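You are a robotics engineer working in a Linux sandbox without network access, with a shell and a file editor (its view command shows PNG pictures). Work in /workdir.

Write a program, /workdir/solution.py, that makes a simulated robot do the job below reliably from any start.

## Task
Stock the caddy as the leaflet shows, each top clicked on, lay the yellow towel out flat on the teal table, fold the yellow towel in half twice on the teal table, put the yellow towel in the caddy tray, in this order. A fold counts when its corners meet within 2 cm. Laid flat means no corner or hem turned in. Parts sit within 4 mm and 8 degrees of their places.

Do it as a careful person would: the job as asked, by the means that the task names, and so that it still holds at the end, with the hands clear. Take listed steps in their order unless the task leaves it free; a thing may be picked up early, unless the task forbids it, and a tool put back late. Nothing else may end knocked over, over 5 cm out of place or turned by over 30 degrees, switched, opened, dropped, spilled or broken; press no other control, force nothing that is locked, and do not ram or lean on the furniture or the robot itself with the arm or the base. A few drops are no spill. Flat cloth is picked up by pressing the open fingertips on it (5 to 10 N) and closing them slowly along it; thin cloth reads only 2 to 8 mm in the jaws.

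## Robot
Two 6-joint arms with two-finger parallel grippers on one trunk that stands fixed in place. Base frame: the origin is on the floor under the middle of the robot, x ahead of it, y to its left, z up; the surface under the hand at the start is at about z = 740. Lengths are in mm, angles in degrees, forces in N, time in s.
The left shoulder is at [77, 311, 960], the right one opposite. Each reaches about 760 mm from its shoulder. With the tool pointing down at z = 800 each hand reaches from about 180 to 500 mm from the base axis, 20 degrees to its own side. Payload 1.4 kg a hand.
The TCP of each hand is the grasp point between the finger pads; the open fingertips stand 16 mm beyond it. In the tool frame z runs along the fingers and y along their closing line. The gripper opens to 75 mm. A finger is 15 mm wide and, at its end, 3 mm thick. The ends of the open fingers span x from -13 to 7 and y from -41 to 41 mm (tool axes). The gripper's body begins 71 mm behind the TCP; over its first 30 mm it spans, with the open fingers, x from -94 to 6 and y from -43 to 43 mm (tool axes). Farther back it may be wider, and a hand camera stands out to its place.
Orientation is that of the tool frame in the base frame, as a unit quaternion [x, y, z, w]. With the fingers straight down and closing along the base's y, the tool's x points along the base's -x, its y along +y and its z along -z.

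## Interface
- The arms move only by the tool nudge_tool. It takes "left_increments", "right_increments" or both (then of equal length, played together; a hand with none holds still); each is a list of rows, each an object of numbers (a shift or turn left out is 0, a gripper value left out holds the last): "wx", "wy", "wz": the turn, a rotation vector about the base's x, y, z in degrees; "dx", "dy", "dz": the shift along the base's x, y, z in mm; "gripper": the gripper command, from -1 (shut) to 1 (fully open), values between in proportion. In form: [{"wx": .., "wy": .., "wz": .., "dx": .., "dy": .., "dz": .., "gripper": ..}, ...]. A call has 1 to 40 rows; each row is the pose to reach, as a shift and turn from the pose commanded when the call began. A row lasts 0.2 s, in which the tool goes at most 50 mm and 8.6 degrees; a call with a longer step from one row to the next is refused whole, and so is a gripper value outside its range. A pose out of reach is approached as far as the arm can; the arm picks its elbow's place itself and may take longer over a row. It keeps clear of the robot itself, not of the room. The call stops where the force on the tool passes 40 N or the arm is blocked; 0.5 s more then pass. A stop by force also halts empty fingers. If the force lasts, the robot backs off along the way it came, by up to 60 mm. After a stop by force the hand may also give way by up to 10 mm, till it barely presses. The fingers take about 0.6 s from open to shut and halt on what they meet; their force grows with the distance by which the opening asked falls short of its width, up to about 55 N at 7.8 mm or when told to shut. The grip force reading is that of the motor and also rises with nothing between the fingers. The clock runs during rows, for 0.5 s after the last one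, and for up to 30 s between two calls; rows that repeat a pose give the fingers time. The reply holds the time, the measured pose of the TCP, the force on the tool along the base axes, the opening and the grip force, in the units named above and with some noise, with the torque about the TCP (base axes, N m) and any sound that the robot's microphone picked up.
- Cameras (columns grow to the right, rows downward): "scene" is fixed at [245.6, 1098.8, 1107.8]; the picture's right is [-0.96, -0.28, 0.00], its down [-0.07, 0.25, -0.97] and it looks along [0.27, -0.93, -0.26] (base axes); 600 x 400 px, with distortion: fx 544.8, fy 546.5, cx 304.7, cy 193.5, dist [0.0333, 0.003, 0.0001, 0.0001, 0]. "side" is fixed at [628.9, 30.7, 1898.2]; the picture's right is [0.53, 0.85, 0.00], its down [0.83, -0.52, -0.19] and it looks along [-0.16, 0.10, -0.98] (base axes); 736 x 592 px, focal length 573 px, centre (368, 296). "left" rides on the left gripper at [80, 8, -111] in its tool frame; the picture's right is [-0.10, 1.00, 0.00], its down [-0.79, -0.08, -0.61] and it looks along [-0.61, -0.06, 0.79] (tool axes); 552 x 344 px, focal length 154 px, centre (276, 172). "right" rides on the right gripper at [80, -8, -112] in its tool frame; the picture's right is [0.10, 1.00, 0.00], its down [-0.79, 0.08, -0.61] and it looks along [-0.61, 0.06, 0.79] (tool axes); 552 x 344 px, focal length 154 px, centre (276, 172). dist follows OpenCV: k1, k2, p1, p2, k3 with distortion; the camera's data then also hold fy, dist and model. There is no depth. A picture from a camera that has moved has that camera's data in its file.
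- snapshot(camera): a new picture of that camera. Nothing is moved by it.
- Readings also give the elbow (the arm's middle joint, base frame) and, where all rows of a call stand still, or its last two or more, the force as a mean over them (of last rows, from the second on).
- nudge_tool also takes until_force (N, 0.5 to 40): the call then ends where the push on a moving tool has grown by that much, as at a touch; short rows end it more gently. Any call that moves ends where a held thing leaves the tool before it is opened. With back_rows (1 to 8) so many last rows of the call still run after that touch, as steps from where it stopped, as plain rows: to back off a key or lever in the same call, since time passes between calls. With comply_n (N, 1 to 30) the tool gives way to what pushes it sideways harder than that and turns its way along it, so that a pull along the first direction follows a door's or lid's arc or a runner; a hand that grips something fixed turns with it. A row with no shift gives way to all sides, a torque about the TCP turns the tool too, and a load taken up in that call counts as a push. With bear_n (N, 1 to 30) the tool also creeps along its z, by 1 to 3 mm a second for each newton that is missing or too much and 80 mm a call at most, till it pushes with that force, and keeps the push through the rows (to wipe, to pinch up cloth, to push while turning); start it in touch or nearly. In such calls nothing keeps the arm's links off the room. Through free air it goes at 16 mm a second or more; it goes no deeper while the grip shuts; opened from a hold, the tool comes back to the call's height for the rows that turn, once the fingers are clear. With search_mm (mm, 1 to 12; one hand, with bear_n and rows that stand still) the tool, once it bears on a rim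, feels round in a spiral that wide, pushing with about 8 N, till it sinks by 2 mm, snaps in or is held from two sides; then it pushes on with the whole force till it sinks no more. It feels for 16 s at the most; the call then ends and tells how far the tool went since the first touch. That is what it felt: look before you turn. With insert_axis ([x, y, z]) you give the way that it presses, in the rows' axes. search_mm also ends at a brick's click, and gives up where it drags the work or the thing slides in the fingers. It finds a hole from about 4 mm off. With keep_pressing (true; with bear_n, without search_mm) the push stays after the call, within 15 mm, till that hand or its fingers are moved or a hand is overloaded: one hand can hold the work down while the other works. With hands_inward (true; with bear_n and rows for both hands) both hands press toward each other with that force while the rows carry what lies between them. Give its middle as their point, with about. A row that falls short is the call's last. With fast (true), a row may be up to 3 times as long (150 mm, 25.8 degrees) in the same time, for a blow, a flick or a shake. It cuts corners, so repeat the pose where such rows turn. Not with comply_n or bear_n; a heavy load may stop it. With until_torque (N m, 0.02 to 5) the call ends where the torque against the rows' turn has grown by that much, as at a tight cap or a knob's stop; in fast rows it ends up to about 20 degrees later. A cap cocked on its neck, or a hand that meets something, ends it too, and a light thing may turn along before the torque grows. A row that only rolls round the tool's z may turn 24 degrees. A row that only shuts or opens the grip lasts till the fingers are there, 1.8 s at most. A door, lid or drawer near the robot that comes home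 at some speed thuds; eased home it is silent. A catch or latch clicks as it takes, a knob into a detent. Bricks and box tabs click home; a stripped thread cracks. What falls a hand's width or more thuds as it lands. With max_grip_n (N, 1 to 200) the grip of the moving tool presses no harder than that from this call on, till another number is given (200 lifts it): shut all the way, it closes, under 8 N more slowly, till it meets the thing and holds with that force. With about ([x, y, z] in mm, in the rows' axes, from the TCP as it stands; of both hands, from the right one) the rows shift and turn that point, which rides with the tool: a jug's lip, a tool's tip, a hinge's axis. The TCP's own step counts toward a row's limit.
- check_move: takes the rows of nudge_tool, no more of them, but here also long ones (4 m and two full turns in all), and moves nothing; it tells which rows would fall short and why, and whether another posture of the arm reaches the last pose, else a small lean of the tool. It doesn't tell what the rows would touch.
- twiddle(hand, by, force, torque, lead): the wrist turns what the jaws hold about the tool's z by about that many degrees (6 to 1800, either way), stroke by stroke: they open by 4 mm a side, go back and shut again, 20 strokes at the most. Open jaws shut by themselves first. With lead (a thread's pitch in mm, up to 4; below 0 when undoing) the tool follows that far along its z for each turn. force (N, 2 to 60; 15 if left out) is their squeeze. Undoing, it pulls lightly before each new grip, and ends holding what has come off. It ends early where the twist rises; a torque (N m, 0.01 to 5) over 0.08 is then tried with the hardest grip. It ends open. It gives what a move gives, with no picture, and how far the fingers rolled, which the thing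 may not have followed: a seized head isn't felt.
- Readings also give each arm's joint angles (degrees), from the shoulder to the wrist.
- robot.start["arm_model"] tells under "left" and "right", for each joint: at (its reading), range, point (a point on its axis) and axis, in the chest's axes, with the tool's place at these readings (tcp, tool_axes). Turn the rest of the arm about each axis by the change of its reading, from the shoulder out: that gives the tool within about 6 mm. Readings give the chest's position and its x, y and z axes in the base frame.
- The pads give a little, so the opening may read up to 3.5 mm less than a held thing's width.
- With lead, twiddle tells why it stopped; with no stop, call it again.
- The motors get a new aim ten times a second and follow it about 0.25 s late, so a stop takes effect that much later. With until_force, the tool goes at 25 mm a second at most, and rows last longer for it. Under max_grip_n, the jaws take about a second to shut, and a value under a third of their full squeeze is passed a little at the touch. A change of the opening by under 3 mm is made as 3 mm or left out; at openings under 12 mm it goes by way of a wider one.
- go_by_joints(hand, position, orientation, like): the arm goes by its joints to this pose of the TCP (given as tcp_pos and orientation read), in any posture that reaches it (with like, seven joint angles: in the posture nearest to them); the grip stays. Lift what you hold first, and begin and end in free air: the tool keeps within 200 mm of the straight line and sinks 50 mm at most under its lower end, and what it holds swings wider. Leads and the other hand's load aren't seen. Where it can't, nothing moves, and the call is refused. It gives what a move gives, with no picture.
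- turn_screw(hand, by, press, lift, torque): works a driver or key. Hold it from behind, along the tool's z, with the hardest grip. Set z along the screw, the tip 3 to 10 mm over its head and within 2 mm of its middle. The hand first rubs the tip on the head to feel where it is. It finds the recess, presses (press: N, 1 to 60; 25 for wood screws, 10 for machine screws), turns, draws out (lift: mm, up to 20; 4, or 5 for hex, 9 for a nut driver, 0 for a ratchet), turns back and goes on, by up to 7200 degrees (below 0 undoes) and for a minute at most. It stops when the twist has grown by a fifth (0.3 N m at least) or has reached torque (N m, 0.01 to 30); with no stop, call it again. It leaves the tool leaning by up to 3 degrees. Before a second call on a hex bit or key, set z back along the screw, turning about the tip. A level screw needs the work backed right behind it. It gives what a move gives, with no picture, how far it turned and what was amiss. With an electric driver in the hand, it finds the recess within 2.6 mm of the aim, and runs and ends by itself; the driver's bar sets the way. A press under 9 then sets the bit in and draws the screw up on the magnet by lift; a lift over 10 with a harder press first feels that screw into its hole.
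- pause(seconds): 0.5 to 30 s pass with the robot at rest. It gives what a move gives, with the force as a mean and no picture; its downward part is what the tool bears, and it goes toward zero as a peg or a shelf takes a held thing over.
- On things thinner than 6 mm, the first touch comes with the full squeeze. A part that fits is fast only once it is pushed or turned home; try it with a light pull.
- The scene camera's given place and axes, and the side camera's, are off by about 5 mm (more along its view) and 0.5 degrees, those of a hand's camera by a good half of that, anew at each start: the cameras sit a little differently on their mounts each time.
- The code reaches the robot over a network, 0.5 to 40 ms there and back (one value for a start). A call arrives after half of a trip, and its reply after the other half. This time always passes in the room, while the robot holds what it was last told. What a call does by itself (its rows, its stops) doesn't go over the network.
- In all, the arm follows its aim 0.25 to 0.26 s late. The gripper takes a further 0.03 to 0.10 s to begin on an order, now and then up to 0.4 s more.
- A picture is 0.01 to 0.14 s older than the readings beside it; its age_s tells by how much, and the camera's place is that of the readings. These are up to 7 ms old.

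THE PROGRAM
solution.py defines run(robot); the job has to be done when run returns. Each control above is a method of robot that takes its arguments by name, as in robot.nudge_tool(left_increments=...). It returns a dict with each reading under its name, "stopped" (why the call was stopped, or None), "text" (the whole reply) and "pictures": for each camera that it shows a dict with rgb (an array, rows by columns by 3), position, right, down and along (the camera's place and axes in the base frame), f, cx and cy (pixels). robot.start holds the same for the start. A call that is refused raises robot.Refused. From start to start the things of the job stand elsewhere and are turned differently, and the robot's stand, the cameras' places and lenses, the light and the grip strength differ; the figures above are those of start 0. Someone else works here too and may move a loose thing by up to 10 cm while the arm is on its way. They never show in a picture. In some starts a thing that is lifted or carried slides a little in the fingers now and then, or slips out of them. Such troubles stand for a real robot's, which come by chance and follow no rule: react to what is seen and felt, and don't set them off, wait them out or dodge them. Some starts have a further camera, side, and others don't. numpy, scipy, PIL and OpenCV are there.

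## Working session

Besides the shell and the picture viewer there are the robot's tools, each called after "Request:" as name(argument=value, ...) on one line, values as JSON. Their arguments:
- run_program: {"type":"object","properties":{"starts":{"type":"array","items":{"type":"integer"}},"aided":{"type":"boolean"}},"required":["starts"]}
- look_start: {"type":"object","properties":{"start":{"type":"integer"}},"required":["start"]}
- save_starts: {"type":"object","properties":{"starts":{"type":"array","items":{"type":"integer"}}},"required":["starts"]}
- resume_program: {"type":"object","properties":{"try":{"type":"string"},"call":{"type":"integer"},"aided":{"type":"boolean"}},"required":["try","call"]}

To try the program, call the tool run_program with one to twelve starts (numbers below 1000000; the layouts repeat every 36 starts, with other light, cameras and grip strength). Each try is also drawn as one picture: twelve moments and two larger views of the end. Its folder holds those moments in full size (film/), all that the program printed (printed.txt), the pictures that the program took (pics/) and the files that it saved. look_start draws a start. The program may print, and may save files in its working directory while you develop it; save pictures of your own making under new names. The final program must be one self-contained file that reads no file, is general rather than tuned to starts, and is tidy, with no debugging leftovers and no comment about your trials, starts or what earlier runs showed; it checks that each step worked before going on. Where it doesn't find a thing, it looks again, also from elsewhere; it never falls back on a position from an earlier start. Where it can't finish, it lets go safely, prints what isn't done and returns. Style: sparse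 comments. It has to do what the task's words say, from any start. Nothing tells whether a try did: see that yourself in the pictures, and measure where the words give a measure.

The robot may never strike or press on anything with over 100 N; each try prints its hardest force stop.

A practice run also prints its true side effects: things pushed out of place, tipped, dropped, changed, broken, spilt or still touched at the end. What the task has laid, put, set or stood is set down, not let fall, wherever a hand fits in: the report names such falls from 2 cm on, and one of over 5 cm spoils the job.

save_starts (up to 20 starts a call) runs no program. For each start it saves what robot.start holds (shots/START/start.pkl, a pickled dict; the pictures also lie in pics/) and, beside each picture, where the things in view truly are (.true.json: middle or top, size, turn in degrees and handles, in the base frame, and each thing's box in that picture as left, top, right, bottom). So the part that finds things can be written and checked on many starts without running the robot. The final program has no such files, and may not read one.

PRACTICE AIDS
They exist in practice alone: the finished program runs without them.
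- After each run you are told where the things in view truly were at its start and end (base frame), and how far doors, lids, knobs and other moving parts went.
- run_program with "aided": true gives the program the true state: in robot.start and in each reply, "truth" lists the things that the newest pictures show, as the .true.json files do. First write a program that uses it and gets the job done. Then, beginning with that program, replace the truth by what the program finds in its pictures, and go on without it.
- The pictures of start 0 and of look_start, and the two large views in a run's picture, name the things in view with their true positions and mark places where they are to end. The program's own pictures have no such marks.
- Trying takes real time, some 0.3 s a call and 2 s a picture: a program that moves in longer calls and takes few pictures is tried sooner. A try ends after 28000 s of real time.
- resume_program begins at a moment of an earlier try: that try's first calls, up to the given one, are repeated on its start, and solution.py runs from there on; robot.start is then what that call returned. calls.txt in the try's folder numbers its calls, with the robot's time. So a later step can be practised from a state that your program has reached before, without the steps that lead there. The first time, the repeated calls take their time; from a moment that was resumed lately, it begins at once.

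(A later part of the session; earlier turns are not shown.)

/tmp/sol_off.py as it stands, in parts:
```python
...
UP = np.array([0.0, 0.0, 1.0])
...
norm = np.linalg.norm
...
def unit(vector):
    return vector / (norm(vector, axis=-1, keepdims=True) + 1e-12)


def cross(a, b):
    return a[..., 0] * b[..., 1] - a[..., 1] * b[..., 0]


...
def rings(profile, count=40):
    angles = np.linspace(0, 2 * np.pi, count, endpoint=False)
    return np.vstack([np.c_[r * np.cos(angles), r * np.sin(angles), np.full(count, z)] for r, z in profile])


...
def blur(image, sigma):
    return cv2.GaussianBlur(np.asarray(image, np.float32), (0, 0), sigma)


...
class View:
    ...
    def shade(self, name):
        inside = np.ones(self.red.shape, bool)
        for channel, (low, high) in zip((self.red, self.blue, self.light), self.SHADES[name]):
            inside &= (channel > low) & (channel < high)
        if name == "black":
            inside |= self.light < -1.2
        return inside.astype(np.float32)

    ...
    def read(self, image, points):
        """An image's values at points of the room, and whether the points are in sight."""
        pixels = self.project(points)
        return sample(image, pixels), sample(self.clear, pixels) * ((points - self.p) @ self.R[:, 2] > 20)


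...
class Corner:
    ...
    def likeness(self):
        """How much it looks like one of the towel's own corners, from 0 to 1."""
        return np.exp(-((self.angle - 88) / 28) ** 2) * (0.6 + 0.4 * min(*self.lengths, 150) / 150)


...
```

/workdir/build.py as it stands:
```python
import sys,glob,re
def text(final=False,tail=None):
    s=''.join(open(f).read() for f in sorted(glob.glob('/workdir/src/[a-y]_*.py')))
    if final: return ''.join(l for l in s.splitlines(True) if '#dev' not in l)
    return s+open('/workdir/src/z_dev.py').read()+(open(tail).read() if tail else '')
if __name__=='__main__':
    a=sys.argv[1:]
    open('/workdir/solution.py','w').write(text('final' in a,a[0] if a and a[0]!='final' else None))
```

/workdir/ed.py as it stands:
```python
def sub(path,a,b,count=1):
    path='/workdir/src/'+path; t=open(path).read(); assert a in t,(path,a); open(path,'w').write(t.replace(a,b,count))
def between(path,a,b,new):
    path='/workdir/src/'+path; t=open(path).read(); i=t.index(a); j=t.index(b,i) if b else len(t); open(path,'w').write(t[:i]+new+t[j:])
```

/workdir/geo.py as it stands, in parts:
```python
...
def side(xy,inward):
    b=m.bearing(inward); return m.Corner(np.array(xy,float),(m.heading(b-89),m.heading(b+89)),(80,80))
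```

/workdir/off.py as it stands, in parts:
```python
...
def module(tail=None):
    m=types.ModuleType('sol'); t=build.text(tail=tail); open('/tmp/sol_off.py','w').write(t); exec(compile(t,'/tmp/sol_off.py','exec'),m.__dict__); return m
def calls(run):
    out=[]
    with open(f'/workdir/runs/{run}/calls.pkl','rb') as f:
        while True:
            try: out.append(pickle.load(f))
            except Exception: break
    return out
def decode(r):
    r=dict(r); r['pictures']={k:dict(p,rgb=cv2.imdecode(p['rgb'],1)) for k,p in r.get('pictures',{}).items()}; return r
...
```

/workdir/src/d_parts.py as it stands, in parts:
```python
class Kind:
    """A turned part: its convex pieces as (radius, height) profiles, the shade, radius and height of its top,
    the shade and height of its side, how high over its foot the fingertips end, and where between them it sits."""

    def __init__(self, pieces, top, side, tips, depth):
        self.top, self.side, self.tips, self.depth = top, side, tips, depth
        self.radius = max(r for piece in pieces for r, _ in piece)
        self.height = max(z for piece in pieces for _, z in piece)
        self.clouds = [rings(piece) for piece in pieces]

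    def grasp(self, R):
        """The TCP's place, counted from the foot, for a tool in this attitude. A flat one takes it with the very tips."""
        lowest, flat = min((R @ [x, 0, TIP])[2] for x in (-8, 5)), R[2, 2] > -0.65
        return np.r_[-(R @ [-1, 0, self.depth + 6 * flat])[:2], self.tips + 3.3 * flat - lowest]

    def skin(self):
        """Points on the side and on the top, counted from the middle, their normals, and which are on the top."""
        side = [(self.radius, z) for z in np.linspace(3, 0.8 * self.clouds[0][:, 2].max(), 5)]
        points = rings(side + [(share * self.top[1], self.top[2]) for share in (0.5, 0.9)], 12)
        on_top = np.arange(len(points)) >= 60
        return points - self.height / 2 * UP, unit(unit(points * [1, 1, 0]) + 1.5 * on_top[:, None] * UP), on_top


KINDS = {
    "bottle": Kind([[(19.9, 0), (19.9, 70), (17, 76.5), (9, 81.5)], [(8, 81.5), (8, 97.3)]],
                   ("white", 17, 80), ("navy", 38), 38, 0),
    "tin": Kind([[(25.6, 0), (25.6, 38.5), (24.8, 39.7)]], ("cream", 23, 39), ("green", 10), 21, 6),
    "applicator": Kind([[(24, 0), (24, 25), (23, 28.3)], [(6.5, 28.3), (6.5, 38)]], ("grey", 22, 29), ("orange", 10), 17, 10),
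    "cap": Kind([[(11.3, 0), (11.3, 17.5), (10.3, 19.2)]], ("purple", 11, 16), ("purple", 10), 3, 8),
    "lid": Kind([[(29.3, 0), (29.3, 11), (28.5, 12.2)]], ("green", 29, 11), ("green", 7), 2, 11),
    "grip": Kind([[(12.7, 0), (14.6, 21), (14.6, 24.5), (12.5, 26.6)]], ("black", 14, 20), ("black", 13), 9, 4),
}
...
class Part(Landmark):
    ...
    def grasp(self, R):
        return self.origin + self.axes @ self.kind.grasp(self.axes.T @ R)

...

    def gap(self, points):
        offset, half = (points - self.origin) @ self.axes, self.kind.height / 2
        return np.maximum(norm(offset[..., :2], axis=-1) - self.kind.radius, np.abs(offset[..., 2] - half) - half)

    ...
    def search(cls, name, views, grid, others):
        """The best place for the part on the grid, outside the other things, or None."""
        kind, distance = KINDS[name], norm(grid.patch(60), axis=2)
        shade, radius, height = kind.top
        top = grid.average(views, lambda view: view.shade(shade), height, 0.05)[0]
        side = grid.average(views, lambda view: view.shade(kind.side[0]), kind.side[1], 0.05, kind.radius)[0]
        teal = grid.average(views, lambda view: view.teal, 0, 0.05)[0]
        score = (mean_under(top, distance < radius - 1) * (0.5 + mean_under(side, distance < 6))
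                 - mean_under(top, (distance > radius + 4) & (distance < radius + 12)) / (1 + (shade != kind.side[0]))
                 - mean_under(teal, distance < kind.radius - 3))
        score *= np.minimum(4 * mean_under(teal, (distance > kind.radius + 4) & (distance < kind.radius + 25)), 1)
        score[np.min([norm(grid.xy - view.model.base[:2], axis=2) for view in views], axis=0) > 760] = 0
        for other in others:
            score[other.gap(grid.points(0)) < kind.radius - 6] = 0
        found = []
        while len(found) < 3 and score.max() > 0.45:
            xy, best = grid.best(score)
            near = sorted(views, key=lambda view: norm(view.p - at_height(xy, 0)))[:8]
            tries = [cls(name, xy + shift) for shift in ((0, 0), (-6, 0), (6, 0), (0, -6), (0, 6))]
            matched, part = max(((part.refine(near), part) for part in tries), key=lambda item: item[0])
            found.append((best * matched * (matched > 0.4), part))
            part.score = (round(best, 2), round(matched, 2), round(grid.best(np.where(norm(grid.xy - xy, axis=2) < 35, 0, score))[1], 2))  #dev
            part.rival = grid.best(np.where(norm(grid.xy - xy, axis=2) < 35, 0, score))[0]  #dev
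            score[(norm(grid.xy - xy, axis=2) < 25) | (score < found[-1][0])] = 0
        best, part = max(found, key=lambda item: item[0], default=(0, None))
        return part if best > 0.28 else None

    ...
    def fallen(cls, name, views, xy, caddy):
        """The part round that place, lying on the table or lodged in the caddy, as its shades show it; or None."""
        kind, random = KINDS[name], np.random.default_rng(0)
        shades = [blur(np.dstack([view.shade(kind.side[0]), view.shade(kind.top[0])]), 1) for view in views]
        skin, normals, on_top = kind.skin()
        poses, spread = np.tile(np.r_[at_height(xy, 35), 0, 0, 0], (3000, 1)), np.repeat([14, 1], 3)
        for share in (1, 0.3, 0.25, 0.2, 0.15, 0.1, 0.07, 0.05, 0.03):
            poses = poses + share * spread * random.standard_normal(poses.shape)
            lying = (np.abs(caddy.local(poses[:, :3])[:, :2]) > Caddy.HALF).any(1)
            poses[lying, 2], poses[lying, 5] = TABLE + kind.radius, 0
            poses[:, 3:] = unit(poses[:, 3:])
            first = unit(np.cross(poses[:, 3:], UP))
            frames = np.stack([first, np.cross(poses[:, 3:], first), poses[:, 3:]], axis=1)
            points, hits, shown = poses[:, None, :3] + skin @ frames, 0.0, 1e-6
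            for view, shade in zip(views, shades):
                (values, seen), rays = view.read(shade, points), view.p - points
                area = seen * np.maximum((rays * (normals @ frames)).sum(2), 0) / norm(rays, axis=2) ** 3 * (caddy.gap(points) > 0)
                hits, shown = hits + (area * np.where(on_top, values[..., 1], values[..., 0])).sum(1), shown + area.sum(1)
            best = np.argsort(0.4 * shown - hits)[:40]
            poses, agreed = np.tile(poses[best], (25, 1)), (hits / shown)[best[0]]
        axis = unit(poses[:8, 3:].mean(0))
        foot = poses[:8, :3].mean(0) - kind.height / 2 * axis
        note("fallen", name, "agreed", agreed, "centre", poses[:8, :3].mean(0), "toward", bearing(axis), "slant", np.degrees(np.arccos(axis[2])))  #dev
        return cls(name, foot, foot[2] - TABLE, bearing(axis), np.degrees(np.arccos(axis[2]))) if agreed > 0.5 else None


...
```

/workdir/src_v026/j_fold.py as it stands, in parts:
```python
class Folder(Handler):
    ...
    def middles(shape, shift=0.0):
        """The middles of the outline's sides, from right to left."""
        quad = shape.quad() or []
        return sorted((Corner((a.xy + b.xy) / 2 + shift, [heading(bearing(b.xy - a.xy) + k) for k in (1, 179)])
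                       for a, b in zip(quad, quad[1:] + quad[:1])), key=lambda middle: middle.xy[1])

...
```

```bash
cd /workdir; cat src/a_base.py src/b_view.py
```

```text
"""Stock the caddy, lay the towel flat, fold it twice and put it in the tray.

The hand cameras first calibrate both arms against the caddy and the table. All places are
in that calibrated frame (mm), with the table's top at z = TABLE.
"""
import copy
import itertools
import re

import cv2
import numpy as np

TABLE = 740.0
TIP = 16.0
OPEN = 75.0
UP = np.array([0.0, 0.0, 1.0])
DOWN = np.diag([-1.0, 1.0, -1.0])
norm = np.linalg.norm


class Failure(Exception):
    pass


def turn(vector):
    return cv2.Rodrigues(np.asarray(vector, float))[0]


def turn_of(rotation):
    return cv2.Rodrigues(np.ascontiguousarray(rotation))[0].ravel()


def unit(vector):
    return vector / (norm(vector, axis=-1, keepdims=True) + 1e-12)


def cross(a, b):
    return a[..., 0] * b[..., 1] - a[..., 1] * b[..., 0]


def heading(degrees):
    return np.array([np.cos(np.radians(degrees)), np.sin(np.radians(degrees))])


def bearing(vector):
    return float(np.degrees(np.arctan2(vector[1], vector[0])))


def wrap(degrees, period=360.0):
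    return (degrees + period / 2) % period - period / 2


def at_height(xy, height):
    return np.array([xy[0], xy[1], TABLE + height])


def attitude(yaw, tilt=0.0, lean=0.0):
    """The tool with its back toward yaw, its fingers swung that way by tilt and leftward by lean."""
    yaw, tilt, lean = np.radians([yaw, tilt, lean])
    return turn([0, 0, yaw]) @ turn([0, -tilt, 0]) @ turn([lean, 0, 0]) @ DOWN


def swung(R, way, degrees):
    """The attitude with its fingers swung that way."""
    return turn(np.radians(degrees) * np.array([way[1], -way[0], 0])) @ R


def rings(profile, count=40):
    angles = np.linspace(0, 2 * np.pi, count, endpoint=False)
    return np.vstack([np.c_[r * np.cos(angles), r * np.sin(angles), np.full(count, z)] for r, z in profile])


def line(a, b, count, margin=0.0):
    return np.asarray(a, float) + np.linspace(margin, 1 - margin, count)[:, None] * np.subtract(b, a)


def hand_points(opening):
    """Points on the fingers, the gripper's body, the wrist and the camera, in the tool frame."""
    points = []
    for z, front, thick in ((16, -8, 3), (7, -15, 5), (-4, -22, 7), (-14, -31, 10), (-24, -40, 14), (-39, -62, 20),
                            (-50, -92, 25), (-66, -92, 25)):
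        points += [(x, side * (opening / 2 + y), z) for x in np.linspace(front, 5, 2 + (5 - front) // 14)
                   for y in (0, thick) for side in (-1, 1)]
    points += [(x, y, z) for x in np.linspace(-94, 6, 7) for y in np.linspace(-45, 45, 6) for z in (-66, -90)]
    points += [(x, y, z) for x in (40, 72, 88, 104) for y in (-20, 0, 20) for z in (-102, -118, -134)]
    return np.vstack([points, rings([(32, -115), (32, -140), (32, -165)], 10) - [44, 0, 0],
                      rings([(50, -180), (50, -220)], 12) - [65, 0, 0]])


class Model:
    """An arm's kinematics, with the errors of its joint readings, its camera mount and its base."""

    JOINTS = [0, 1, 3, 4, 5, 6]
    # Joint offsets, mount shift, mount turn, base shift, base tilt, sag of four joints per N m.
    MEAN = np.r_[np.zeros(16), np.radians([-0.9, 0.04, 0.0, 0.35, 0.6])]
    SPREAD = np.r_[np.radians([0.5, 0.7, 0.7, 3, 3, 3]), 3.5, 3, 3.5, np.radians([0.35] * 3), 12, 4, 4,
                   np.radians([0.25, 0.4, 0.04, 0.04, 0.3, 0.4])]
    PLAY = np.radians([0.1, 0.05, 0.05, 0.07, 0.07, 0.07])
    MASSES = np.array([1.4, 1.0, 0.4, 0.4, 0.9])
    STIFFNESS = np.array([78.0, 78.0, 78.0, 11.0, 10.0, 10.0])

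    def __init__(self, start, side):
        told, chest = start["arm_model"][side], np.array(start["chest position"]).round()
        self.zero = np.radians(told["at"])[self.JOINTS]
        self.limits = np.radians(np.add(told["range"], [3, -3]))[self.JOINTS].T
        self.points = np.array(told["point"])[self.JOINTS] + chest
        self.axes = unit(np.array(told["axis"])[self.JOINTS])
        self.tcp = np.array(told["tcp"]) + chest
        self.frame = turn(turn_of(np.array(told["tool_axes"]).T))
        self.base = self.points[0]
        picture = start["pictures"][side]
        p, R = self.chain(np.radians(start[side + "_joint angles"])[self.JOINTS])[:2]
        self.mount = (picture["position"] - p) @ R
        self.mount_axes = R.T @ turn(turn_of(np.column_stack([picture[k] for k in ("right", "down", "along")])))
        self.errors = self.MEAN.copy()
        self.fingers = None

    def chain(self, q):
        R, t, points, axes = np.eye(3), np.zeros(3), [], []
        for point, axis, angle in zip(self.points, self.axes, q - self.zero):
            points.append(R @ point + t)
            axes.append(R @ axis)
            step = turn(axis * angle)
            t, R = t + R @ (point - step @ point), R @ step
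        return R @ self.tcp + t, R @ self.frame, np.array(points), np.array(axes)

    def load(self, q):
        p, R, points, axes = self.chain(q)
        centres = np.vstack([(points[1:4] + points[2:5]) / 2, points[5], p + R @ [-35, 0, -100]])
        arms = [self.MASSES[j - 1:] @ (centres[j - 1:] - points[j]) for j in range(1, 5)]
        return 9.81e-3 * (np.cross(arms, -UP) * axes[1:5]).sum(1)

    def offsets(self, q):
        return self.errors[:6] + np.r_[0, self.errors[17:] * self.load(q), 0]

    def tool(self, q):
        p, R = self.chain(q + self.offsets(q))[:2]
        tilt = turn([*self.errors[15:17], 0])
        return self.base + self.errors[12:15] + tilt @ (p - self.base), tilt @ R

    def eye(self):
        """The camera's place and axes in the tool frame."""
        return self.mount + self.errors[6:9], turn(self.errors[9:12]) @ self.mount_axes

    def camera(self, q):
        """The camera's pose, and how its shift and turn follow from the errors."""
        (p, R), (shift, axes) = self.tool(q), self.eye()
        place = p + R @ shift
        read, frame, points, spins = self.chain(q + self.errors[:6])
        joints = np.r_[np.cross(spins, read + frame @ shift - points).T, spins.T]
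        slope = np.zeros((6, len(self.errors)))
        slope[:, :6], slope[:, 17:] = joints, joints[:, 1:5] * self.load(q)
        slope[:3, 6:9], slope[3:, 9:12], slope[:3, 12:15] = R, R, np.eye(3)
        slope[:, 15:17] = np.r_[np.cross(np.eye(3)[:2], place - self.base).T, np.eye(3)[:, :2]]
        return place, R @ axes, slope

    def solve(self, p, R, limits, q=None):
        """Joint angles for a pose, and by how much they miss it. At a joint's end the attitude gives way first."""
        if q is None:
            radial, way = bearing(p - self.base), self.axes[0, 2]
            swing = np.degrees(np.arctan2(R[:2, 2] @ heading(radial), -R[2, 2]))
            q = np.radians([way * radial, 50, 90, 50 - swing, 90, way * wrap(radial + 90 - bearing(R[:, 1]))])
        for _ in range(40):
            q = np.clip(q, *limits)
            got, frame, points, axes = self.chain(q)
            miss = np.r_[p - got, 200 * turn_of(R @ frame.T)]
            J = np.r_[np.cross(axes, got - points).T, 200 * axes.T]
            step = np.linalg.solve(J.T @ J + 25 * np.eye(6), J.T @ miss)
            stuck = np.where(step < 0, q <= limits[0], q >= limits[1])
            if stuck.any():
                weights = np.repeat([1, 0.2], 3)
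                J = J * weights[:, None] * ~stuck
                step = np.linalg.solve(J.T @ J + 25 * np.eye(6), J.T @ (weights * miss))
            if norm(step) < 1e-4:
                break
            q = q + step * min(1, 0.4 / np.abs(step).max())
        return np.clip(q, *limits), norm(miss)

    def joints(self, p, R):
        """The joint readings that bring the tool to this pose, and by how much they miss it."""
        tilt = turn([*self.errors[15:17], 0])
        q, miss = self.solve(self.base + tilt.T @ (p - self.base - self.errors[12:15]), tilt.T @ R,
                             self.limits + self.errors[:6])
        return q - self.offsets(q - self.errors[:6]), miss

    def attainable(self, track):
        """The commanded (place, attitude, opening) items, kept within the joints' ranges."""
        q, items = None, []
        for p, R, opening in track:
            q, miss = self.solve(p, R, self.limits, q)
            items.append((p, R, opening) if miss < 0.5 else (*self.chain(q)[:2], opening))
        return items

    def bend(self, p, R):
        """The elbow's angle at this pose, or 0 where it is out of reach. A stretched arm shakes and reads badly."""
        q, miss = self.joints(p, R)
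        return np.degrees(q[2]) * (miss < 0.5)

    def reaches(self, p, R, bend=25.0):
        return self.bend(p, R) > bend

    def body(self, p, R):
        """Points on the hand and on the forearm at this pose."""
        elbow, wrist = self.chain(self.joints(p, R)[0])[2][2:4]
        around = rings([(70, 0), (45, 55), (45, -55)], 8)
        return np.vstack([p + hand_points(50) @ R.T, (line(elbow, wrist, 6)[:, None] + around).reshape(-1, 3)])

    def command(self, p, R, force=None):
        """The pose to ask for, so that the soft joints rest at (p, R) and push with that force."""
        q = self.joints(p, R)[0]
        if force is not None:
            got, _, points, axes = self.chain(q)
            q = q + 1e-3 * np.cross(axes, got - points) @ force / self.STIFFNESS
        return self.chain(q)[:2]


def finger(side, opening):
    """The corners of a finger in the tool frame."""
    corners = [(5, 0, 17), (-8, 0, 17), (5, 3, 17), (-8, 3, 17), (5, 8, -11), (-22, 0, -4), (-40, 0, -24),
               (5, 25, -52), (5, 25, -69), (5, 0, -69), (-60, 0, -69), (5, 5, -85)]
    return (np.array(corners, float) + [0, opening / 2, 0]) * [1, side, 1]


HAND = np.array([(x, y, z) for x, z in ((5, -57), (5, -90), (-20, -125), (-90, -125), (-90, -71))
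                 for y in (-45, 45)], float)


def sample(image, pixels):
    flat = np.asarray(pixels, np.float32).reshape(-1, 2) - 0.5
    padded = np.r_[flat, np.zeros((-len(flat) % 1024 + 1024, 2), np.float32)].reshape(-1, 1024, 2)
    values = cv2.remap(image, padded, None, cv2.INTER_LINEAR, borderMode=cv2.BORDER_CONSTANT)
    return values.reshape((-1,) + image.shape[2:])[:len(flat)].reshape(pixels.shape[:-1] + image.shape[2:])


def blur(image, sigma):
    return cv2.GaussianBlur(np.asarray(image, np.float32), (0, 0), sigma)


def disc(radius):
    size = 2 * int(round(radius)) + 1
    return cv2.getStructuringElement(cv2.MORPH_ELLIPSE, (size, size))


def mean_under(image, kernel):
    return cv2.filter2D(np.float32(image), -1, np.float32(kernel / kernel.sum()), borderType=cv2.BORDER_CONSTANT)


def paint(mask, pixels, value, grow=0):
    hull = cv2.convexHull(np.clip(pixels, -2000, 2000).round().astype(np.int32))
    cv2.fillConvexPoly(mask, hull, value)
    if grow:
        cv2.polylines(mask, [hull], True, value, 2 * grow)


def find_edges(image, at, normals, span, weights=None):
    """The strongest colour step across each point (toward the given colour, if any), and its size."""
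    steps = np.arange(-span - 1.5, span + 1.6, 0.5)
    profile = sample(image, at[:, None] + steps[:, None] * normals[:, None])
    jump, steps = profile[:, 4:] - profile[:, :-4], steps[2:-2]
    size = norm(jump, axis=2) / np.sqrt(3) if weights is None else jump @ weights
    best = np.argmax(size * np.exp(-0.25 * (steps / span) ** 2), axis=1)
    inner, rows = np.clip(best, 1, len(steps) - 2), np.arange(len(at))
    before, peak, after = (size[rows, inner + k] for k in (-1, 0, 1))
    offset = steps[inner] + 0.25 * np.clip((before - after) / np.minimum(before - 2 * peak + after, -1e-6), -2, 2)
    return at + offset[:, None] * normals, np.where(best == inner, peak, 0)


class Trunk:
    """The slab that carries the robot's shoulders."""

    FRONT, TOP, SIDE = 152.0, 885.0, 400.0

    @classmethod
    def gap(cls, points):
        return np.maximum(points[..., 0] - cls.FRONT, points[..., 2] - cls.TOP)

    @classmethod
    def hides(cls, eye, rays):
        x, y = (eye[k] + rays[..., k] * (cls.TOP - eye[2]) / np.minimum(rays[..., 2], -1e-3) for k in (0, 1))
        return (eye[2] > cls.TOP) & (x < cls.FRONT + 3) & (x > -200) & (np.abs(y) < cls.SIDE)


class View:
    """A picture of a hand camera, with its pose and the edges that were matched in it."""

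    TEAL = np.array([-0.31, -0.02])
    # Ranges of red, blue and lightness.
    SHADES = {"teal": ((-9, -0.16), (-0.15, 0.2), (-1.2, 9)), "wood": ((0.15, 0.6), (-0.7, -0.2), (-9, 9)),
              "yellow": ((-0.1, 0.45), (-9, -0.65), (-9, 9)), "cream": ((-0.14, 0.18), (-0.65, -0.22), (0.15, 9)),
              "white": ((-0.12, 0.15), (-0.2, 0.1), (-0.05, 9)), "grey": ((-0.12, 0.2), (-0.15, 0.1), (-9, -0.05)),
              "green": ((-9, -0.1), (-9, -0.16), (-9, 9)), "purple": ((0.05, 9), (0.3, 9), (-9, 9)),
              "black": ((-0.15, 0.2), (-0.2, 0.15), (-9, 0.3)), "navy": ((-0.15, 0.35), (0.15, 0.9), (-9, 0)),
              "orange": ((0.55, 9), (-9, -0.2), (-9, 9))}

    def __init__(self, model, q, opening, picture):
        self.model, self.q, self.opening = model, q, opening
        self.focal, self.centre = picture["f"], np.array([picture["cx"], picture["cy"]])
        self.rgb = picture["rgb"].astype(np.float32)
        self.play, self.marks = np.zeros(6), []
        self.place()
        self.mask_hand()
        self.classify()

    def place(self):
        p, R, self.slope = self.model.camera(self.q)
        self.p, self.R = p + self.play[:3], turn(self.play[3:]) @ R
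        joints = self.slope[:, :6] * self.model.PLAY
        self.slack = joints @ joints.T + np.diag([0.3] * 3 + [5e-4] * 3) ** 2

    def forget(self):
        self.rgb = self.clear = self.red = self.blue = self.light = self.teal = self.wood = None

    def pixels(self, seen):
        return self.centre + self.focal * seen[..., :2] / np.maximum(seen[..., 2:], 1)

    def project(self, points):
        return self.pixels((points - self.p) @ self.R)

    def project_tool(self, points):
        shift, axes = self.model.eye()
        return self.pixels((points - shift) @ axes)

    def rays(self, pixels):
        return (pixels - self.centre) / self.focal @ self.R[:, :2].T + self.R[:, 2]

    def tool(self):
        shift, axes = self.model.eye()
        R = self.R @ axes.T
        return self.p - R @ shift, R

    def gradient(self, points, normals):
        """How far each point's image moves along its normal per mm that the point moves."""
        seen = (points - self.p) @ self.R
        across = np.c_[normals, -(normals * seen[:, :2]).sum(1) / seen[:, 2]]
        return self.focal / seen[:, 2:] * across @ self.R.T

    def mask_hand(self):
        mask = np.zeros(self.rgb.shape[:2], np.uint8)
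        mask[3:-3, 3:-3] = 1
        for corners in (finger(-1, self.opening), finger(1, self.opening), HAND):
            paint(mask, self.project_tool(corners), 0, 10 if self.model.fingers is None else 2)
        rays = self.rays(np.dstack(np.meshgrid(np.arange(mask.shape[1]), np.arange(mask.shape[0]))))
        self.clear = (mask * ~Trunk.hides(self.p, rays)).astype(np.float32)

    def without(self, clouds):
        """The same view, blind where these convex things are."""
        view = copy.copy(self)
        view.clear = self.clear.copy()
        for cloud in clouds:
            if ((cloud - self.p) @ self.R[:, 2]).min() > 10:
                paint(view.clear, self.project(cloud), 0, 1)
        return view

    def classify(self):
        """Colours as log ratios to green, with the cast taken out by the table's own colour."""
        logs = np.log(blur(self.rgb, 0.7) + 4)
        red, blue, light = logs[..., 0] - logs[..., 1], logs[..., 2] - logs[..., 1], logs[..., 1]
        table = (red < -0.15) & (np.abs(blue) < 0.2) & (light > 3.8) & (self.clear > 0)
        cast, level = np.zeros(2), np.log(110)
        if table.sum() > 2000:
            cast, level = [np.median(red[table]), np.median(blue[table])] - self.TEAL, np.percentile(light[table], 70)
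        self.red, self.blue, self.light = red - np.float32(cast[0]), blue - np.float32(cast[1]), light - np.float32(level)
        self.teal, self.wood = self.shade("teal"), self.shade("wood")

    def shade(self, name):
        inside = np.ones(self.red.shape, bool)
        for channel, (low, high) in zip((self.red, self.blue, self.light), self.SHADES[name]):
            inside &= (channel > low) & (channel < high)
        if name == "black":
            inside |= self.light < -1.2
        return inside.astype(np.float32)

    def cloth(self):
        return np.float32((self.red > -0.12) & (self.blue < -0.3) & (self.red < -0.08 - 0.4 * self.blue))

    def warmth(self):
        """From 0 on the table to 1 on the towel, and in proportion on the edge between them."""
        return np.clip(0.5 + 2.5 * (np.exp(self.red) - np.exp(self.blue) - 0.1), 0, 1)

    def sees(self, points):
        return (sample(self.clear, self.project(points)) > 0.9) & ((points - self.p) @ self.R[:, 2] > 20)

    def across(self, points, tangents):
        at = self.project(points)
        along = unit(self.project(points + 0.5 * tangents) - at)
        return at, np.c_[-along[:, 1], along[:, 0]]

    def read(self, image, points):
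        """An image's values at points of the room, and whether the points are in sight."""
        pixels = self.project(points)
        return sample(image, pixels), sample(self.clear, pixels) * ((points - self.p) @ self.R[:, 2] > 20)


class Grid:
    """A patch of the table, rows along x and columns along y."""

    def __init__(self, low, high, step):
        self.low, self.step = np.array(low, float), step
        x, y = (np.arange(a, b, step) for a, b in zip(low, high))
        self.xy = np.stack(np.meshgrid(x, y, indexing="ij"), axis=-1).astype(np.float32)

    def points(self, height):
        return np.dstack([self.xy, np.full(self.xy.shape[:2], TABLE + height, np.float32)])

    def average(self, views, pick, height, doubt=0.2, radius=0.0):
        """The mean of what the views show on a level plane (or on the sides of cylinders with that radius),
        and how much of it they see."""
        points, total, weight = self.points(height), 0.0, 0.0
        for view in views:
            offset = view.p - points
            normals = unit(offset * [1, 1, 0]) if radius else UP
            values, seen = view.read(pick(view), points + radius * normals)
            facing = np.clip((unit(offset - radius * normals) * normals).sum(2), 0, 1)
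            seen = (seen * (300 / norm(offset, axis=2)) ** 2 * facing).astype(np.float32)
            total, weight = total + values * (seen if values.ndim == 2 else seen[..., None]), weight + seen
        share = weight + doubt + 1e-6
        return total / (share if total.ndim == 2 else share[..., None]), weight / share

    def best(self, score):
        cell = np.unravel_index(np.argmax(score), score.shape)
        return self.xy[cell].astype(float), float(score[cell])

    def patch(self, radius):
        reach = self.step * np.ceil(radius / self.step)
        return Grid((-reach, -reach), (reach + self.step / 2, reach + self.step / 2), self.step).xy

    def cells(self, xy):
        return ((np.asarray(xy) - self.low) / self.step)[..., ::-1]


def fit_fingers(views):
    """Finds the open fingers in the mean of the views: the fingertips' middle in the camera's frame."""
    view, image = views[0], np.mean([view.rgb for view in views], axis=0)
    inner = np.array([(-8.8, 0.8, 14.5), (-22.8, 0.8, -4.5), (-40.8, 0.8, -24.5)], float)
    outer = np.array([(4.2, 3.8, 14.5), (4.2, 8.6, -11.5), (4.2, 24.3, -48.5)], float)
    points, tangents = [], []
    for side in (-1, 1):
        for edge, way in ((inner, 1), (outer, -1)):
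            edge = (edge + [0, view.opening / 2, 0]) * [1, side, 1]
            for a, b in zip(edge, edge[1:]):
                points.append(line(a, b, 10, 0.1))
                tangents.append(np.tile(unit(b - a) * side * way, (10, 1)))
    shift, axes = view.model.eye()
    points, tangents = (np.vstack(points) - shift) @ axes, np.vstack(tangents) @ axes
    along = unit(view.pixels(points + tangents) - view.pixels(points))
    normals, moved = np.c_[-along[:, 1], along[:, 0]], np.zeros(3)
    for span in (14, 10, 6, 4, 3, 2, 2):
        seen = points + moved
        at = view.pixels(seen)
        found, size = find_edges(image, at, normals, span, np.array([0, 0.5, 0.5]))
        miss = ((found - at) * normals).sum(1)
        J = view.focal / seen[:, 2:] * np.c_[normals, -(normals * seen[:, :2]).sum(1) / seen[:, 2]]
        weight = (size > 5) / (1 + (miss / (0.4 * span)) ** 2)
        moved = moved + np.linalg.solve(J.T @ (J * weight[:, None]) + 0.02 * np.eye(3), J.T @ (weight * miss))
    if np.mean((size > 5) & (np.abs(miss) < 1)) > 0.6:
        view.model.fingers = (np.zeros(3) - shift) @ axes + moved
```

```bash
cd /workdir; cat t67.py off.py; ls runs | grep ^034; grep -nE "FORCED|fallen|relay|set down|placed|LOST|checkpoint" runs/034_start149/notes.txt | cut -c1-330 | head -60
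```

```text
from off import *
import time
m=module(); m.Part.toward=None; m.Part.axes=np.eye(3)
for run,stop,name,st in (('033_start94',142,'tin','state_0142.pkl'),):
    r=Replay(run,m); r.i=stop; s=m.restore(f'runs/{run}/{st}',r)
    for k in range(stop+1):
        s.rig.readings.update(decode(r.c[k][2]) if k>stop-3 else {})
    got=[]
    def sf(name,views,grid):
        sc=s.scene
        shade = grid.average(s.cell.only(name, views), lambda view: view.shade(m.KINDS[name].side[0]), 30, 0.05)[0]
        score=m.mean_under(shade,m.disc(5)); xy,v=grid.best(score); print(xy,v,len(views),m.DEV['truth']['wax tin'],m._offset(s.cell))
        t=time.time(); print([int(m.norm(v.p-m.at_height(xy,30))) for v in views]); m.Part.fallen(name,s.cell.only(name,views),xy,sc.caddy); print(time.time()-t); raise End('done')
    s.cell.seek_fallen=sf
    try: s.install('tin',None)
    except End as e: print(e)
import os; os.environ['OMP_NUM_THREADS']='1'; os.environ['OPENBLAS_NUM_THREADS']='1'
import build,types,pickle,sys,numpy as np,cv2
def module(tail=None):
    m=types.ModuleType('sol'); t=build.text(tail=tail); open('/tmp/sol_off.py','w').write(t); exec(compile(t,'/tmp/sol_off.py','exec'),m.__dict__); return m
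def calls(run):
    out=[]
    with open(f'/workdir/runs/{run}/calls.pkl','rb') as f:
        while True:
            try: out.append(pickle.load(f))
            except Exception: break
    return out
def decode(r):
    r=dict(r); r['pictures']={k:dict(p,rgb=cv2.imdecode(p['rgb'],1)) for k,p in r.get('pictures',{}).items()}; return r
class End(BaseException): pass
class Replay:
    class Refused(Exception): pass
    def __init__(s,run,m,stop=None):
        s.c=calls(run); s.m=m; s.start=decode(s.c[0][2]); s.i=0; s.stop=stop or len(s.c); m.DEV['n']=0; s.see(s.start)
    def see(s,r):
        if 'truth' in r: s.m.DEV['truth']={t['name']:t for t in r['truth']}
        s.m.DEV['time']=r.get('time',s.m.DEV['time'])
    def __getattr__(s,name):
        def call(**a):
            s.i+=1; s.m.DEV['n']=s.i
            if s.i>=min(s.stop+1,len(s.c)): raise End('end')
            n,aa,r=s.c[s.i]
            if n!=name or aa.get('camera')!=a.get('camera'): raise End(f'diverged at {s.i}: {n} vs {name}')
            if 'refused' in r: raise s.Refused(r['refused'])
            s.see(r); return decode(r)
        return call
034_start112
034_start116
034_start120
034_start123
034_start127
034_start130
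034_start131
034_start145
034_start146
034_start149
034_start150
034_start153
2:[21 28s 83r] checkpoint bottle
8:[34 58s 131r] FORCED bottle {'name': 'polish bottle', 'centre': [330.0, 40.0, 761.0], 'size': [40.0, 40.0, 98.0], 'yaw': 109.0, 'tilt': 89, 'foot_top_z': [732.0, 789.0]}
9:[34 58s 131r] LOST bottle 75.00
10:[62 110s 217r] fallen bottle agreed 0.61 centre [321.4  38.9 759.9] toward -161.15 slant 90.00
11:[62 110s 217r] fallen at [330.   40.7] 3 {'name': 'polish bottle', 'centre': [330.0, 40.0, 761.0], 'size': [40.0, 40.0, 98.0], 'yaw': 109.0, 'tilt': 89, 'foot_top_z': [732.0, 789.0]}
12:[62 110s 217r] checkpoint bottle
13:[62 110s 217r] relay bottle left [367.5  54.6] [256.5 -15.8] 57.03 nan 0.00
17:[73 133s 265r] set down [0.7 0.1 0.2]
18:[74 137s 272r] checkpoint bottle
19:[74 137s 272r] relay bottle right [256.5 -15.8] [280.9 -14.8] 125.05 15.00 15.00
23:[87 158s 307r] set down [-0.8  0.6  0.5]
24:[88 162s 313r] checkpoint bottle
25:[88 162s 313r] relay bottle right [280.9 -14.8] [297.3 -13.8] 127.09 15.00 15.00
29:[100 173s 335r] set down [-0.6  1.4  0.1]
30:[101 177s 340r] checkpoint bottle
31:[101 177s 341r] relay bottle right [297.3 -13.8] [313.6 -12.8] 129.03 nan 0.00
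35:[112 188s 366r] set down [ 0.  -0.2 -0.1]
36:[113 192s 374r] checkpoint bottle
37:[113 192s 374r] relay bottle left [313.6 -12.8] [267.9 -20. ] None 43.00 47.00
41:[125 218s 427r] set down [-2.  -1.4  4.5]
42:[126 221s 432r] checkpoint bottle
45:[128 225s 438r] checkpoint bottle
57:[148 248s 485r] placed bottle 0.73 [1.6 0.1] true-est [ 19.4  -3.1 -14. ] tilt 91
58:[148 248s 485r] checkpoint cap
132:[251 373s 770r] set down [-1.1  0.3 -0.5]
133:[252 377s 774r] checkpoint cap
211:[362 502s 1052r] set down [ 2.8 -0.9 -0.2]
212:[363 506s 1056r] checkpoint cap
288:[468 629s 1324r] set down [ 1.1 -0.9 -0.7]
289:[469 632s 1328r] checkpoint cap
369:[581 758s 1603r] set down [-0.8  0.7 -0.6]
370:[582 761s 1607r] checkpoint cap
451:[696 887s 1899r] set down [-0.9  0.7 -0.3]
452:[697 891s 1904r] checkpoint cap
533:[814 1020s 2237r] set down [-0.9  0.2 -0.1]
534:[815 1023s 2242r] checkpoint cap
613:[928 1150s 2569r] set down [-0.2  1.  -0.3]
614:[929 1154s 2574r] checkpoint cap
689:[1031 1275s 2861r] set down [-1.   1.  -0.6]
690:[1032 1278s 2866r] checkpoint cap
770:[1145 1405s 3208r] set down [-1.5  0.9 -0.2]
771:[1146 1408s 3215r] checkpoint cap
850:[1258 1536s 3545r] set down [ 1.1  1.2 -0.5]
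851:[1259 1539s 3551r] checkpoint cap
929:[1368 1664s 3887r] set down [ 1.7 -0.4 -0.5]
930:[1369 1668s 3893r] checkpoint cap
1007:[1475 1791s 4223r] set down [ 0.7  0.3 -0.2]
```

```bash
cd /workdir; grep -nE "FORCED|fallen|relay|set down|placed|LOST|checkpoint|look " runs/034_start123/notes.txt | cut -c1-330 | head -30; ls runs/034_start123 | head -50
```

```text
2:[21 28s 83r] checkpoint bottle
4:[24 42s 100r] look bottle 0.80 [ 0.4 -0.4] true-est [-0.9  0.1  0. ] tilt 0
5:[26 44s 103r] look bottle 0.72 [ 0.3 -0.1] true-est [-0.9 -0.1  0. ] tilt 0
8:[33 56s 126r] FORCED bottle {'name': 'polish bottle', 'centre': [319.0, -44.0, 760.0], 'size': [40.0, 40.0, 98.0], 'yaw': -29.0, 'tilt': 90, 'foot_top_z': [734.0, 786.0]}
9:[33 56s 126r] LOST bottle 75.00
10:[62 110s 210r] fallen bottle agreed 0.58 centre [307.8 -48.1 759.9] toward -116.41 slant 90.00
11:[62 110s 210r] fallen at [312.7 -40.3] 3 {'name': 'polish bottle', 'centre': [319.0, -44.0, 760.0], 'size': [40.0, 40.0, 98.0], 'yaw': -29.0, 'tilt': 90, 'foot_top_z': [734.0, 786.0]}
12:[62 110s 210r] checkpoint bottle
13:[62 110s 210r] relay bottle left [329.4  -4.6] [ 261.7 -102.5] 50.51 0.00 0.00
17:[74 133s 256r] set down [-0.6 -0.5 -0.2]
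18:[75 138s 262r] checkpoint bottle
19:[75 138s 262r] relay bottle right [ 261.7 -102.5] [292.7 -65. ] None 26.00 64.00
24:[87 160s 304r] set down [5.8 5.8 7.7]
25:[88 164s 310r] checkpoint bottle
27:[91 172s 323r] look bottle 0.13 [ 0.7 -1. ] true-est [11.3  9.9  0. ] tilt 180
28:[96 182s 339r] checkpoint bottle
30:[99 189s 349r] look bottle 0.12 [-0.1  0.2] true-est [ -9.2 -14.2   0. ] tilt 180
31:[99 189s 349r] checkpoint bottle
33:[101 191s 354r] look bottle 0.63 [0.8 0.2] true-est [-7.6  9.8  0. ] tilt 180
34:[103 193s 357r] look bottle 0.49 [-0.   1.1] true-est [-7.5  8.8  0. ] tilt 180
42:[118 210s 400r] placed bottle 0.54 [-1.   1.6] true-est [112.  -13.6 -38. ] tilt 91
43:[118 210s 400r] checkpoint cap
45:[118 210s 403r] relay cap right [529.2 -95.8] [292.4 -65. ] None 15.00 15.00
46:[121 220s 417r] look cap 0.94 [-0.2  1.8] true-est [-0.5 -2.   0. ] tilt 0
47:[123 222s 420r] look cap 0.96 [-0.6  1.7] true-est [-0.2 -2.1  0. ] tilt 0
51:[130 232s 444r] set down [-1.6  0.5 -1.2]
52:[131 235s 449r] checkpoint cap
54:[134 243s 460r] look cap 0.98 [-1.4 -1.1] true-est [-0.5  0.1  0. ] tilt 0
55:[136 245s 464r] look cap 0.96 [0.2 0. ] true-est [-0.7  0.   0. ] tilt 0
127:[236 362s 751r] set down [ 0.2 -0.5  0. ]
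calls.pkl
calls.txt
film
film.png
notes.txt
pics
printed.txt
solution.py
state_0021.pkl
state_0062.pkl
state_0075.pkl
state_0088.pkl
state_0096.pkl
state_0099.pkl
state_0118.pkl
state_0131.pkl
state_0237.pkl
state_0345.pkl
state_0448.pkl
state_0559.pkl
state_0667.pkl
state_0777.pkl
state_0884.pkl
state_0991.pkl
state_1102.pkl
state_1207.pkl
```

```bash
cd /workdir; cat > t68.py <<'E'
from off import *
import sys
m=module()
out=[]
for run,stop in (('034_start149',62),('034_start123',62),('034_start120',None),('034_start112',None)):
    c=calls(run)
    if stop is None:
        stop=[int(l[1:].split()[0]) for l in open(f'runs/{run}/notes.txt') if 'fallen at' in l][0]
    ims=[]
    for k in range(stop,0,-1):
        if c[k][0]=='snapshot':
            ims.append(list(decode(c[k][2])['pictures'].values())[0]['rgb'][...,::-1])
            if len(ims)==3: break
    out.append(np.hstack(ims))
cv2.imwrite('v/a.png',np.vstack(out))
E
python3 t68.py
```

```text
(no output)
```

View /workdir/v/a.png

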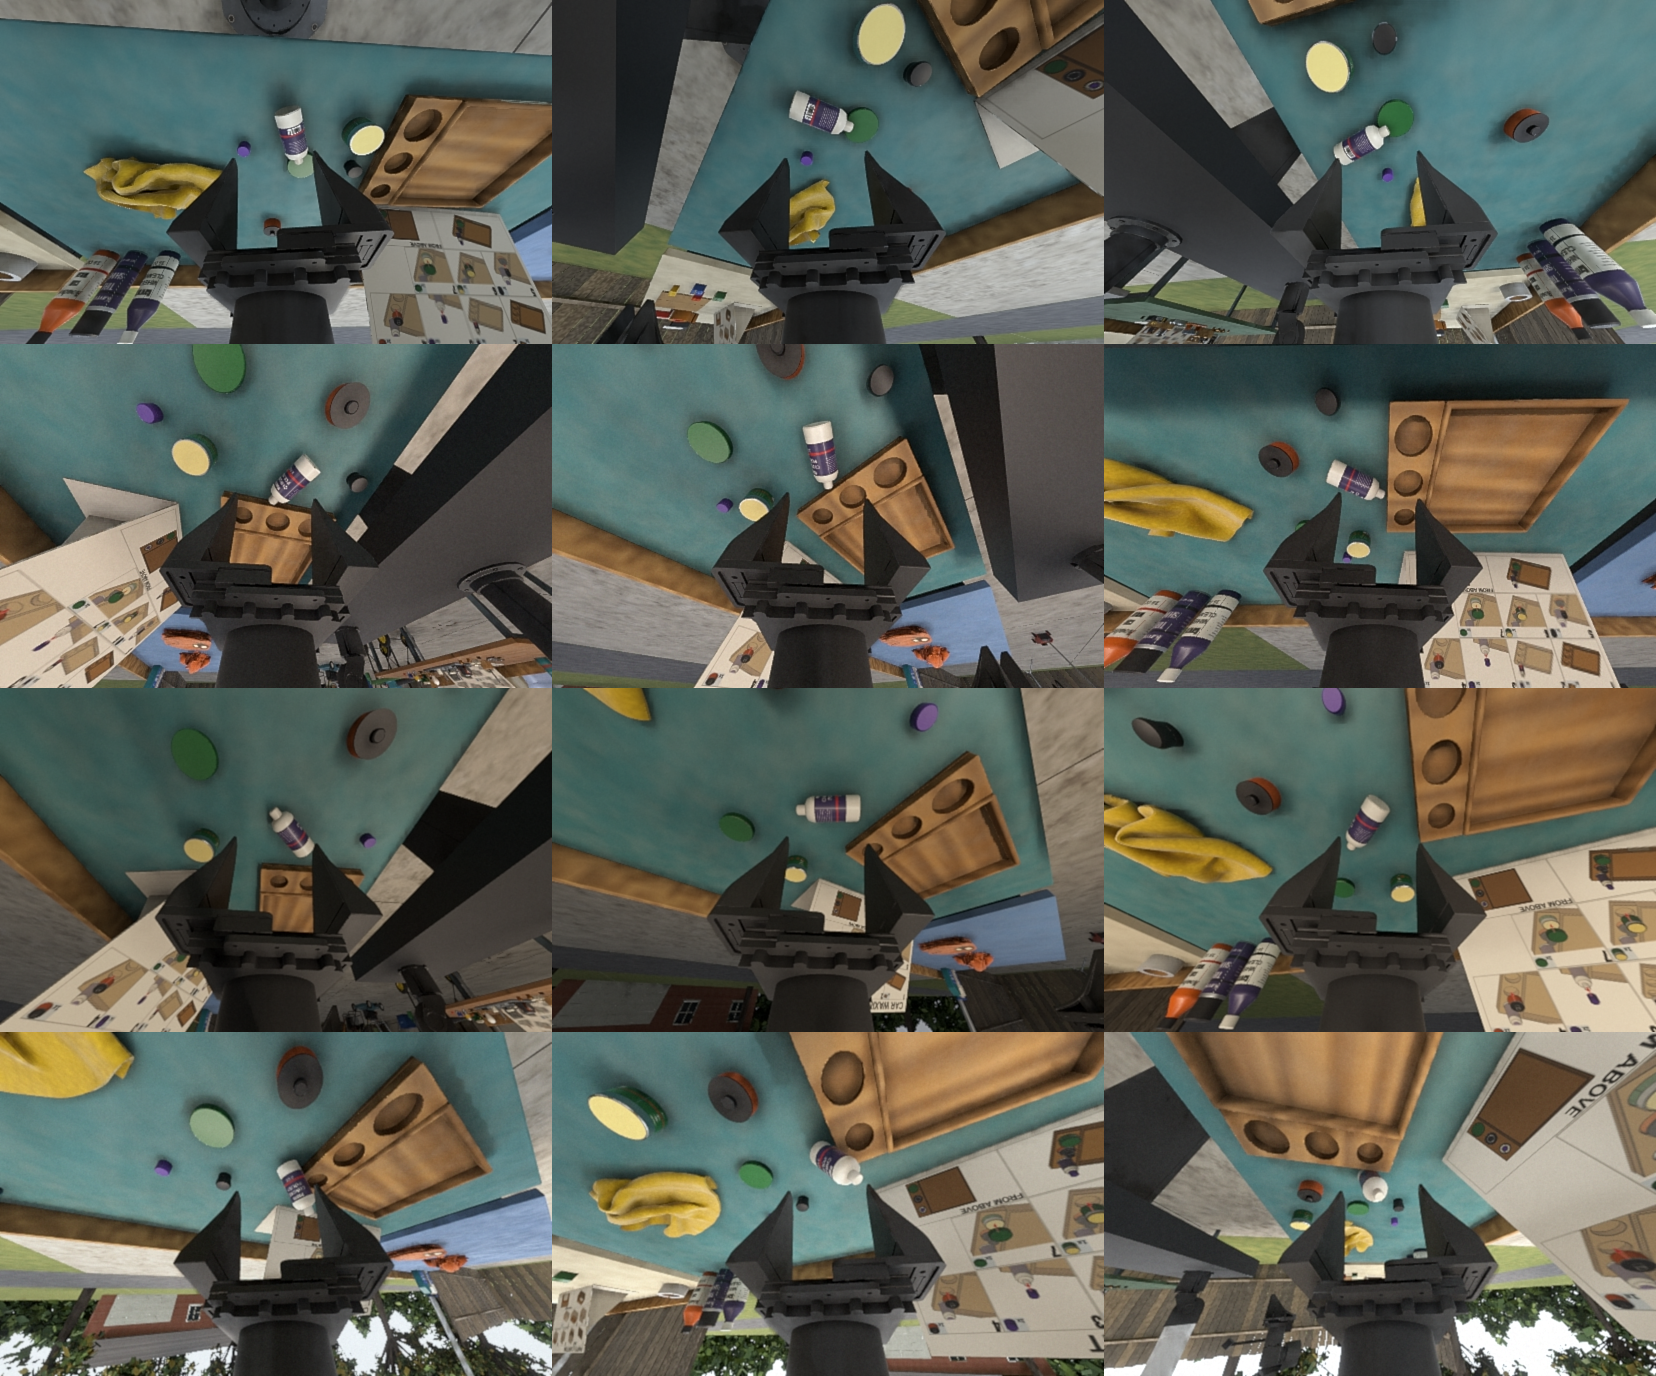

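```bash
cd /workdir; cp -r src src_v034; cat > e40.py <<'E'
from ed import *
f='src/d_parts.py'
between(f,'    """A turned part: its convex','    def grasp(self, R):\n        """The TCP','''    """A turned part: its convex pieces as (radius, height) profiles, the shade, radius and height of its top,
    the shade of its side and the heights between which it has it, how high over its foot the fingertips end,
    and where between them it sits."""

    def __init__(self, pieces, top, side, tips, depth):
        self.top, self.side, self.tips, self.depth = top, side, tips, depth
        (radii, heights), self.clouds = np.vstack(pieces).T, [rings(piece) for piece in pieces]
        self.radius, self.height = radii.max(), heights.max()
        levels = np.linspace(3, self.height - 3, 2 + int(self.height / 9))
        skin = rings([*zip(np.interp(levels, heights, radii), levels), (0.5 * top[1], top[2]), (0.9 * top[1], top[2])], 12)
        on_top = np.arange(len(skin)) >= 12 * len(levels)
        self.skin, self.normals = skin - self.height / 2 * UP, unit(unit(skin * [1, 1, 0]) + 1.5 * on_top[:, None] * UP)
        self.band = ~on_top & (skin[:, 2] > side[1]) & (skin[:, 2] < side[2])

''')
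between(f,'    def skin(self):','KINDS = {','''    def shown(self, views, middles, axes, caddy):
        """For parts with these middles and axes: how much of them the views show in the right shade, and in all."""
        first = unit(np.cross(axes, [0.01, 0, 1]))
        frames = np.stack([first, np.cross(axes, first), axes], axis=1)
        points, hits, total = middles[:, None] + self.skin @ frames, 0.0, 1e-6
        for view in views:
            (values, seen), rays = view.read(blur(np.dstack([view.shade(self.side[0]), view.shade(self.top[0])]), 1), points), view.p - points
            area = seen * np.maximum((rays * (self.normals @ frames)).sum(2), 0) / norm(rays, axis=2) ** 3 * (caddy.gap(points) > 0)
            hits, total = hits + (area * np.where(self.band, values[..., 0], values[..., 1])).sum(1), total + area.sum(1)
        return hits, total


''')
sub(f,'("navy", 38)','("navy", 19, 68)')
sub(f,'("green", 10)','("green", 0, 38)')
sub(f,'("orange", 10)','("orange", 0, 20)')
sub(f,'("purple", 10)','("purple", 0, 19)')
sub(f,'("green", 7)','("green", 0, 12)')
sub(f,'("black", 13)','("black", 0, 26)')
sub(f,'kind.side[1], 0.05, kind.radius)','sum(kind.side[1:]) / 2, 0.05, kind.radius)')
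between(f,'        shades = [blur(np.dstack','        poses, spread = np.tile','')
between(f,'            first = unit(np.cross(poses[:, 3:], UP))','            best = np.argsort','''            hits, shown = kind.shown(views, poses[:, :3], poses[:, 3:], caddy)
''')
sub(f,'''    def gap(self, points):
        offset, half =''','''    def likeness(self, view, caddy):
        """The share of the part that has its right shade in the view."""
        middle = self.origin + self.kind.height / 2 * self.axes[:, 2]
        return np.divide(*self.kind.shown([view], middle[None], self.axes[None, :, 2], caddy))[0]

    def gap(self, points):
        offset, half =''')
E
cat ed.py; python3 e40.py; grep -n "side\[" src/*.py
```

```text
def sub(path,a,b,count=1):
    path='/workdir/src/'+path; t=open(path).read(); assert a in t,(path,a); open(path,'w').write(t.replace(a,b,count))
def between(path,a,b,new):
    path='/workdir/src/'+path; t=open(path).read(); i=t.index(a); j=t.index(b,i) if b else len(t); open(path,'w').write(t[:i]+new+t[j:])
src/d_parts.py:123:        side = grid.average(views, lambda view: view.shade(kind.side[0]), kind.side[1], 0.05, kind.radius)[0]
src/d_parts.py:126:                 - mean_under(top, (distance > radius + 4) & (distance < radius + 12)) / (1 + (shade != kind.side[0]))
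src/d_parts.py:149:        shades = [blur(np.dstack([view.shade(kind.side[0]), view.shade(kind.top[0])]), 1) for view in views]
src/f_look.py:156:        shade = grid.average(self.only(name, views), lambda view: view.shade(KINDS[name].side[0]), 30, 0.05)[0]Traceback (most recent call last):
  File "/workdir/e40.py", line 3, in <module>
    between(f,'    """A turned part: its convex','    def grasp(self, R):\n        """The TCP','''    """A turned part: its convex pieces as (radius, height) profiles, the shade, radius and height of its top,
    ~~~~~~~^^^^^^^^^^^^^^^^^^^^^^^^^^^^^^^^^^^^^^^^^^^^^^^^^^^^^^^^^^^^^^^^^^^^^^^^^^^^^^^^^^^^^^^^^^^^^^^^^^^^^^^^^^^^^^^^^^^^^^^^^^^^^^^^^^^^^^^^^^^^^^^^^^^^^^^^^^^^^^^^^^^^^^^^^^^^^^^^^^^^^^^^^^^^^^^^^^^^^
        the shade of its side and the heights between which it has it, how high over its foot the fingertips end,
        ^^^^^^^^^^^^^^^^^^^^^^^^^^^^^^^^^^^^^^^^^^^^^^^^^^^^^^^^^^^^^^^^^^^^^^^^^^^^^^^^^^^^^^^^^^^^^^^^^^^^^^^^^
    ...<11 lines>...
    
    
    ''')
    ^^^^
  File "/workdir/ed.py", line 4, in between
    path='/workdir/src/'+path; t=open(path).read(); i=t.index(a); j=t.index(b,i) if b else len(t); open(path,'w').write(t[:i]+new+t[j:])
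                                 ~~~~^^^^^^
FileNotFoundError: [Errno 2] No such file or directory: '/workdir/src/src/d_parts.py'
```

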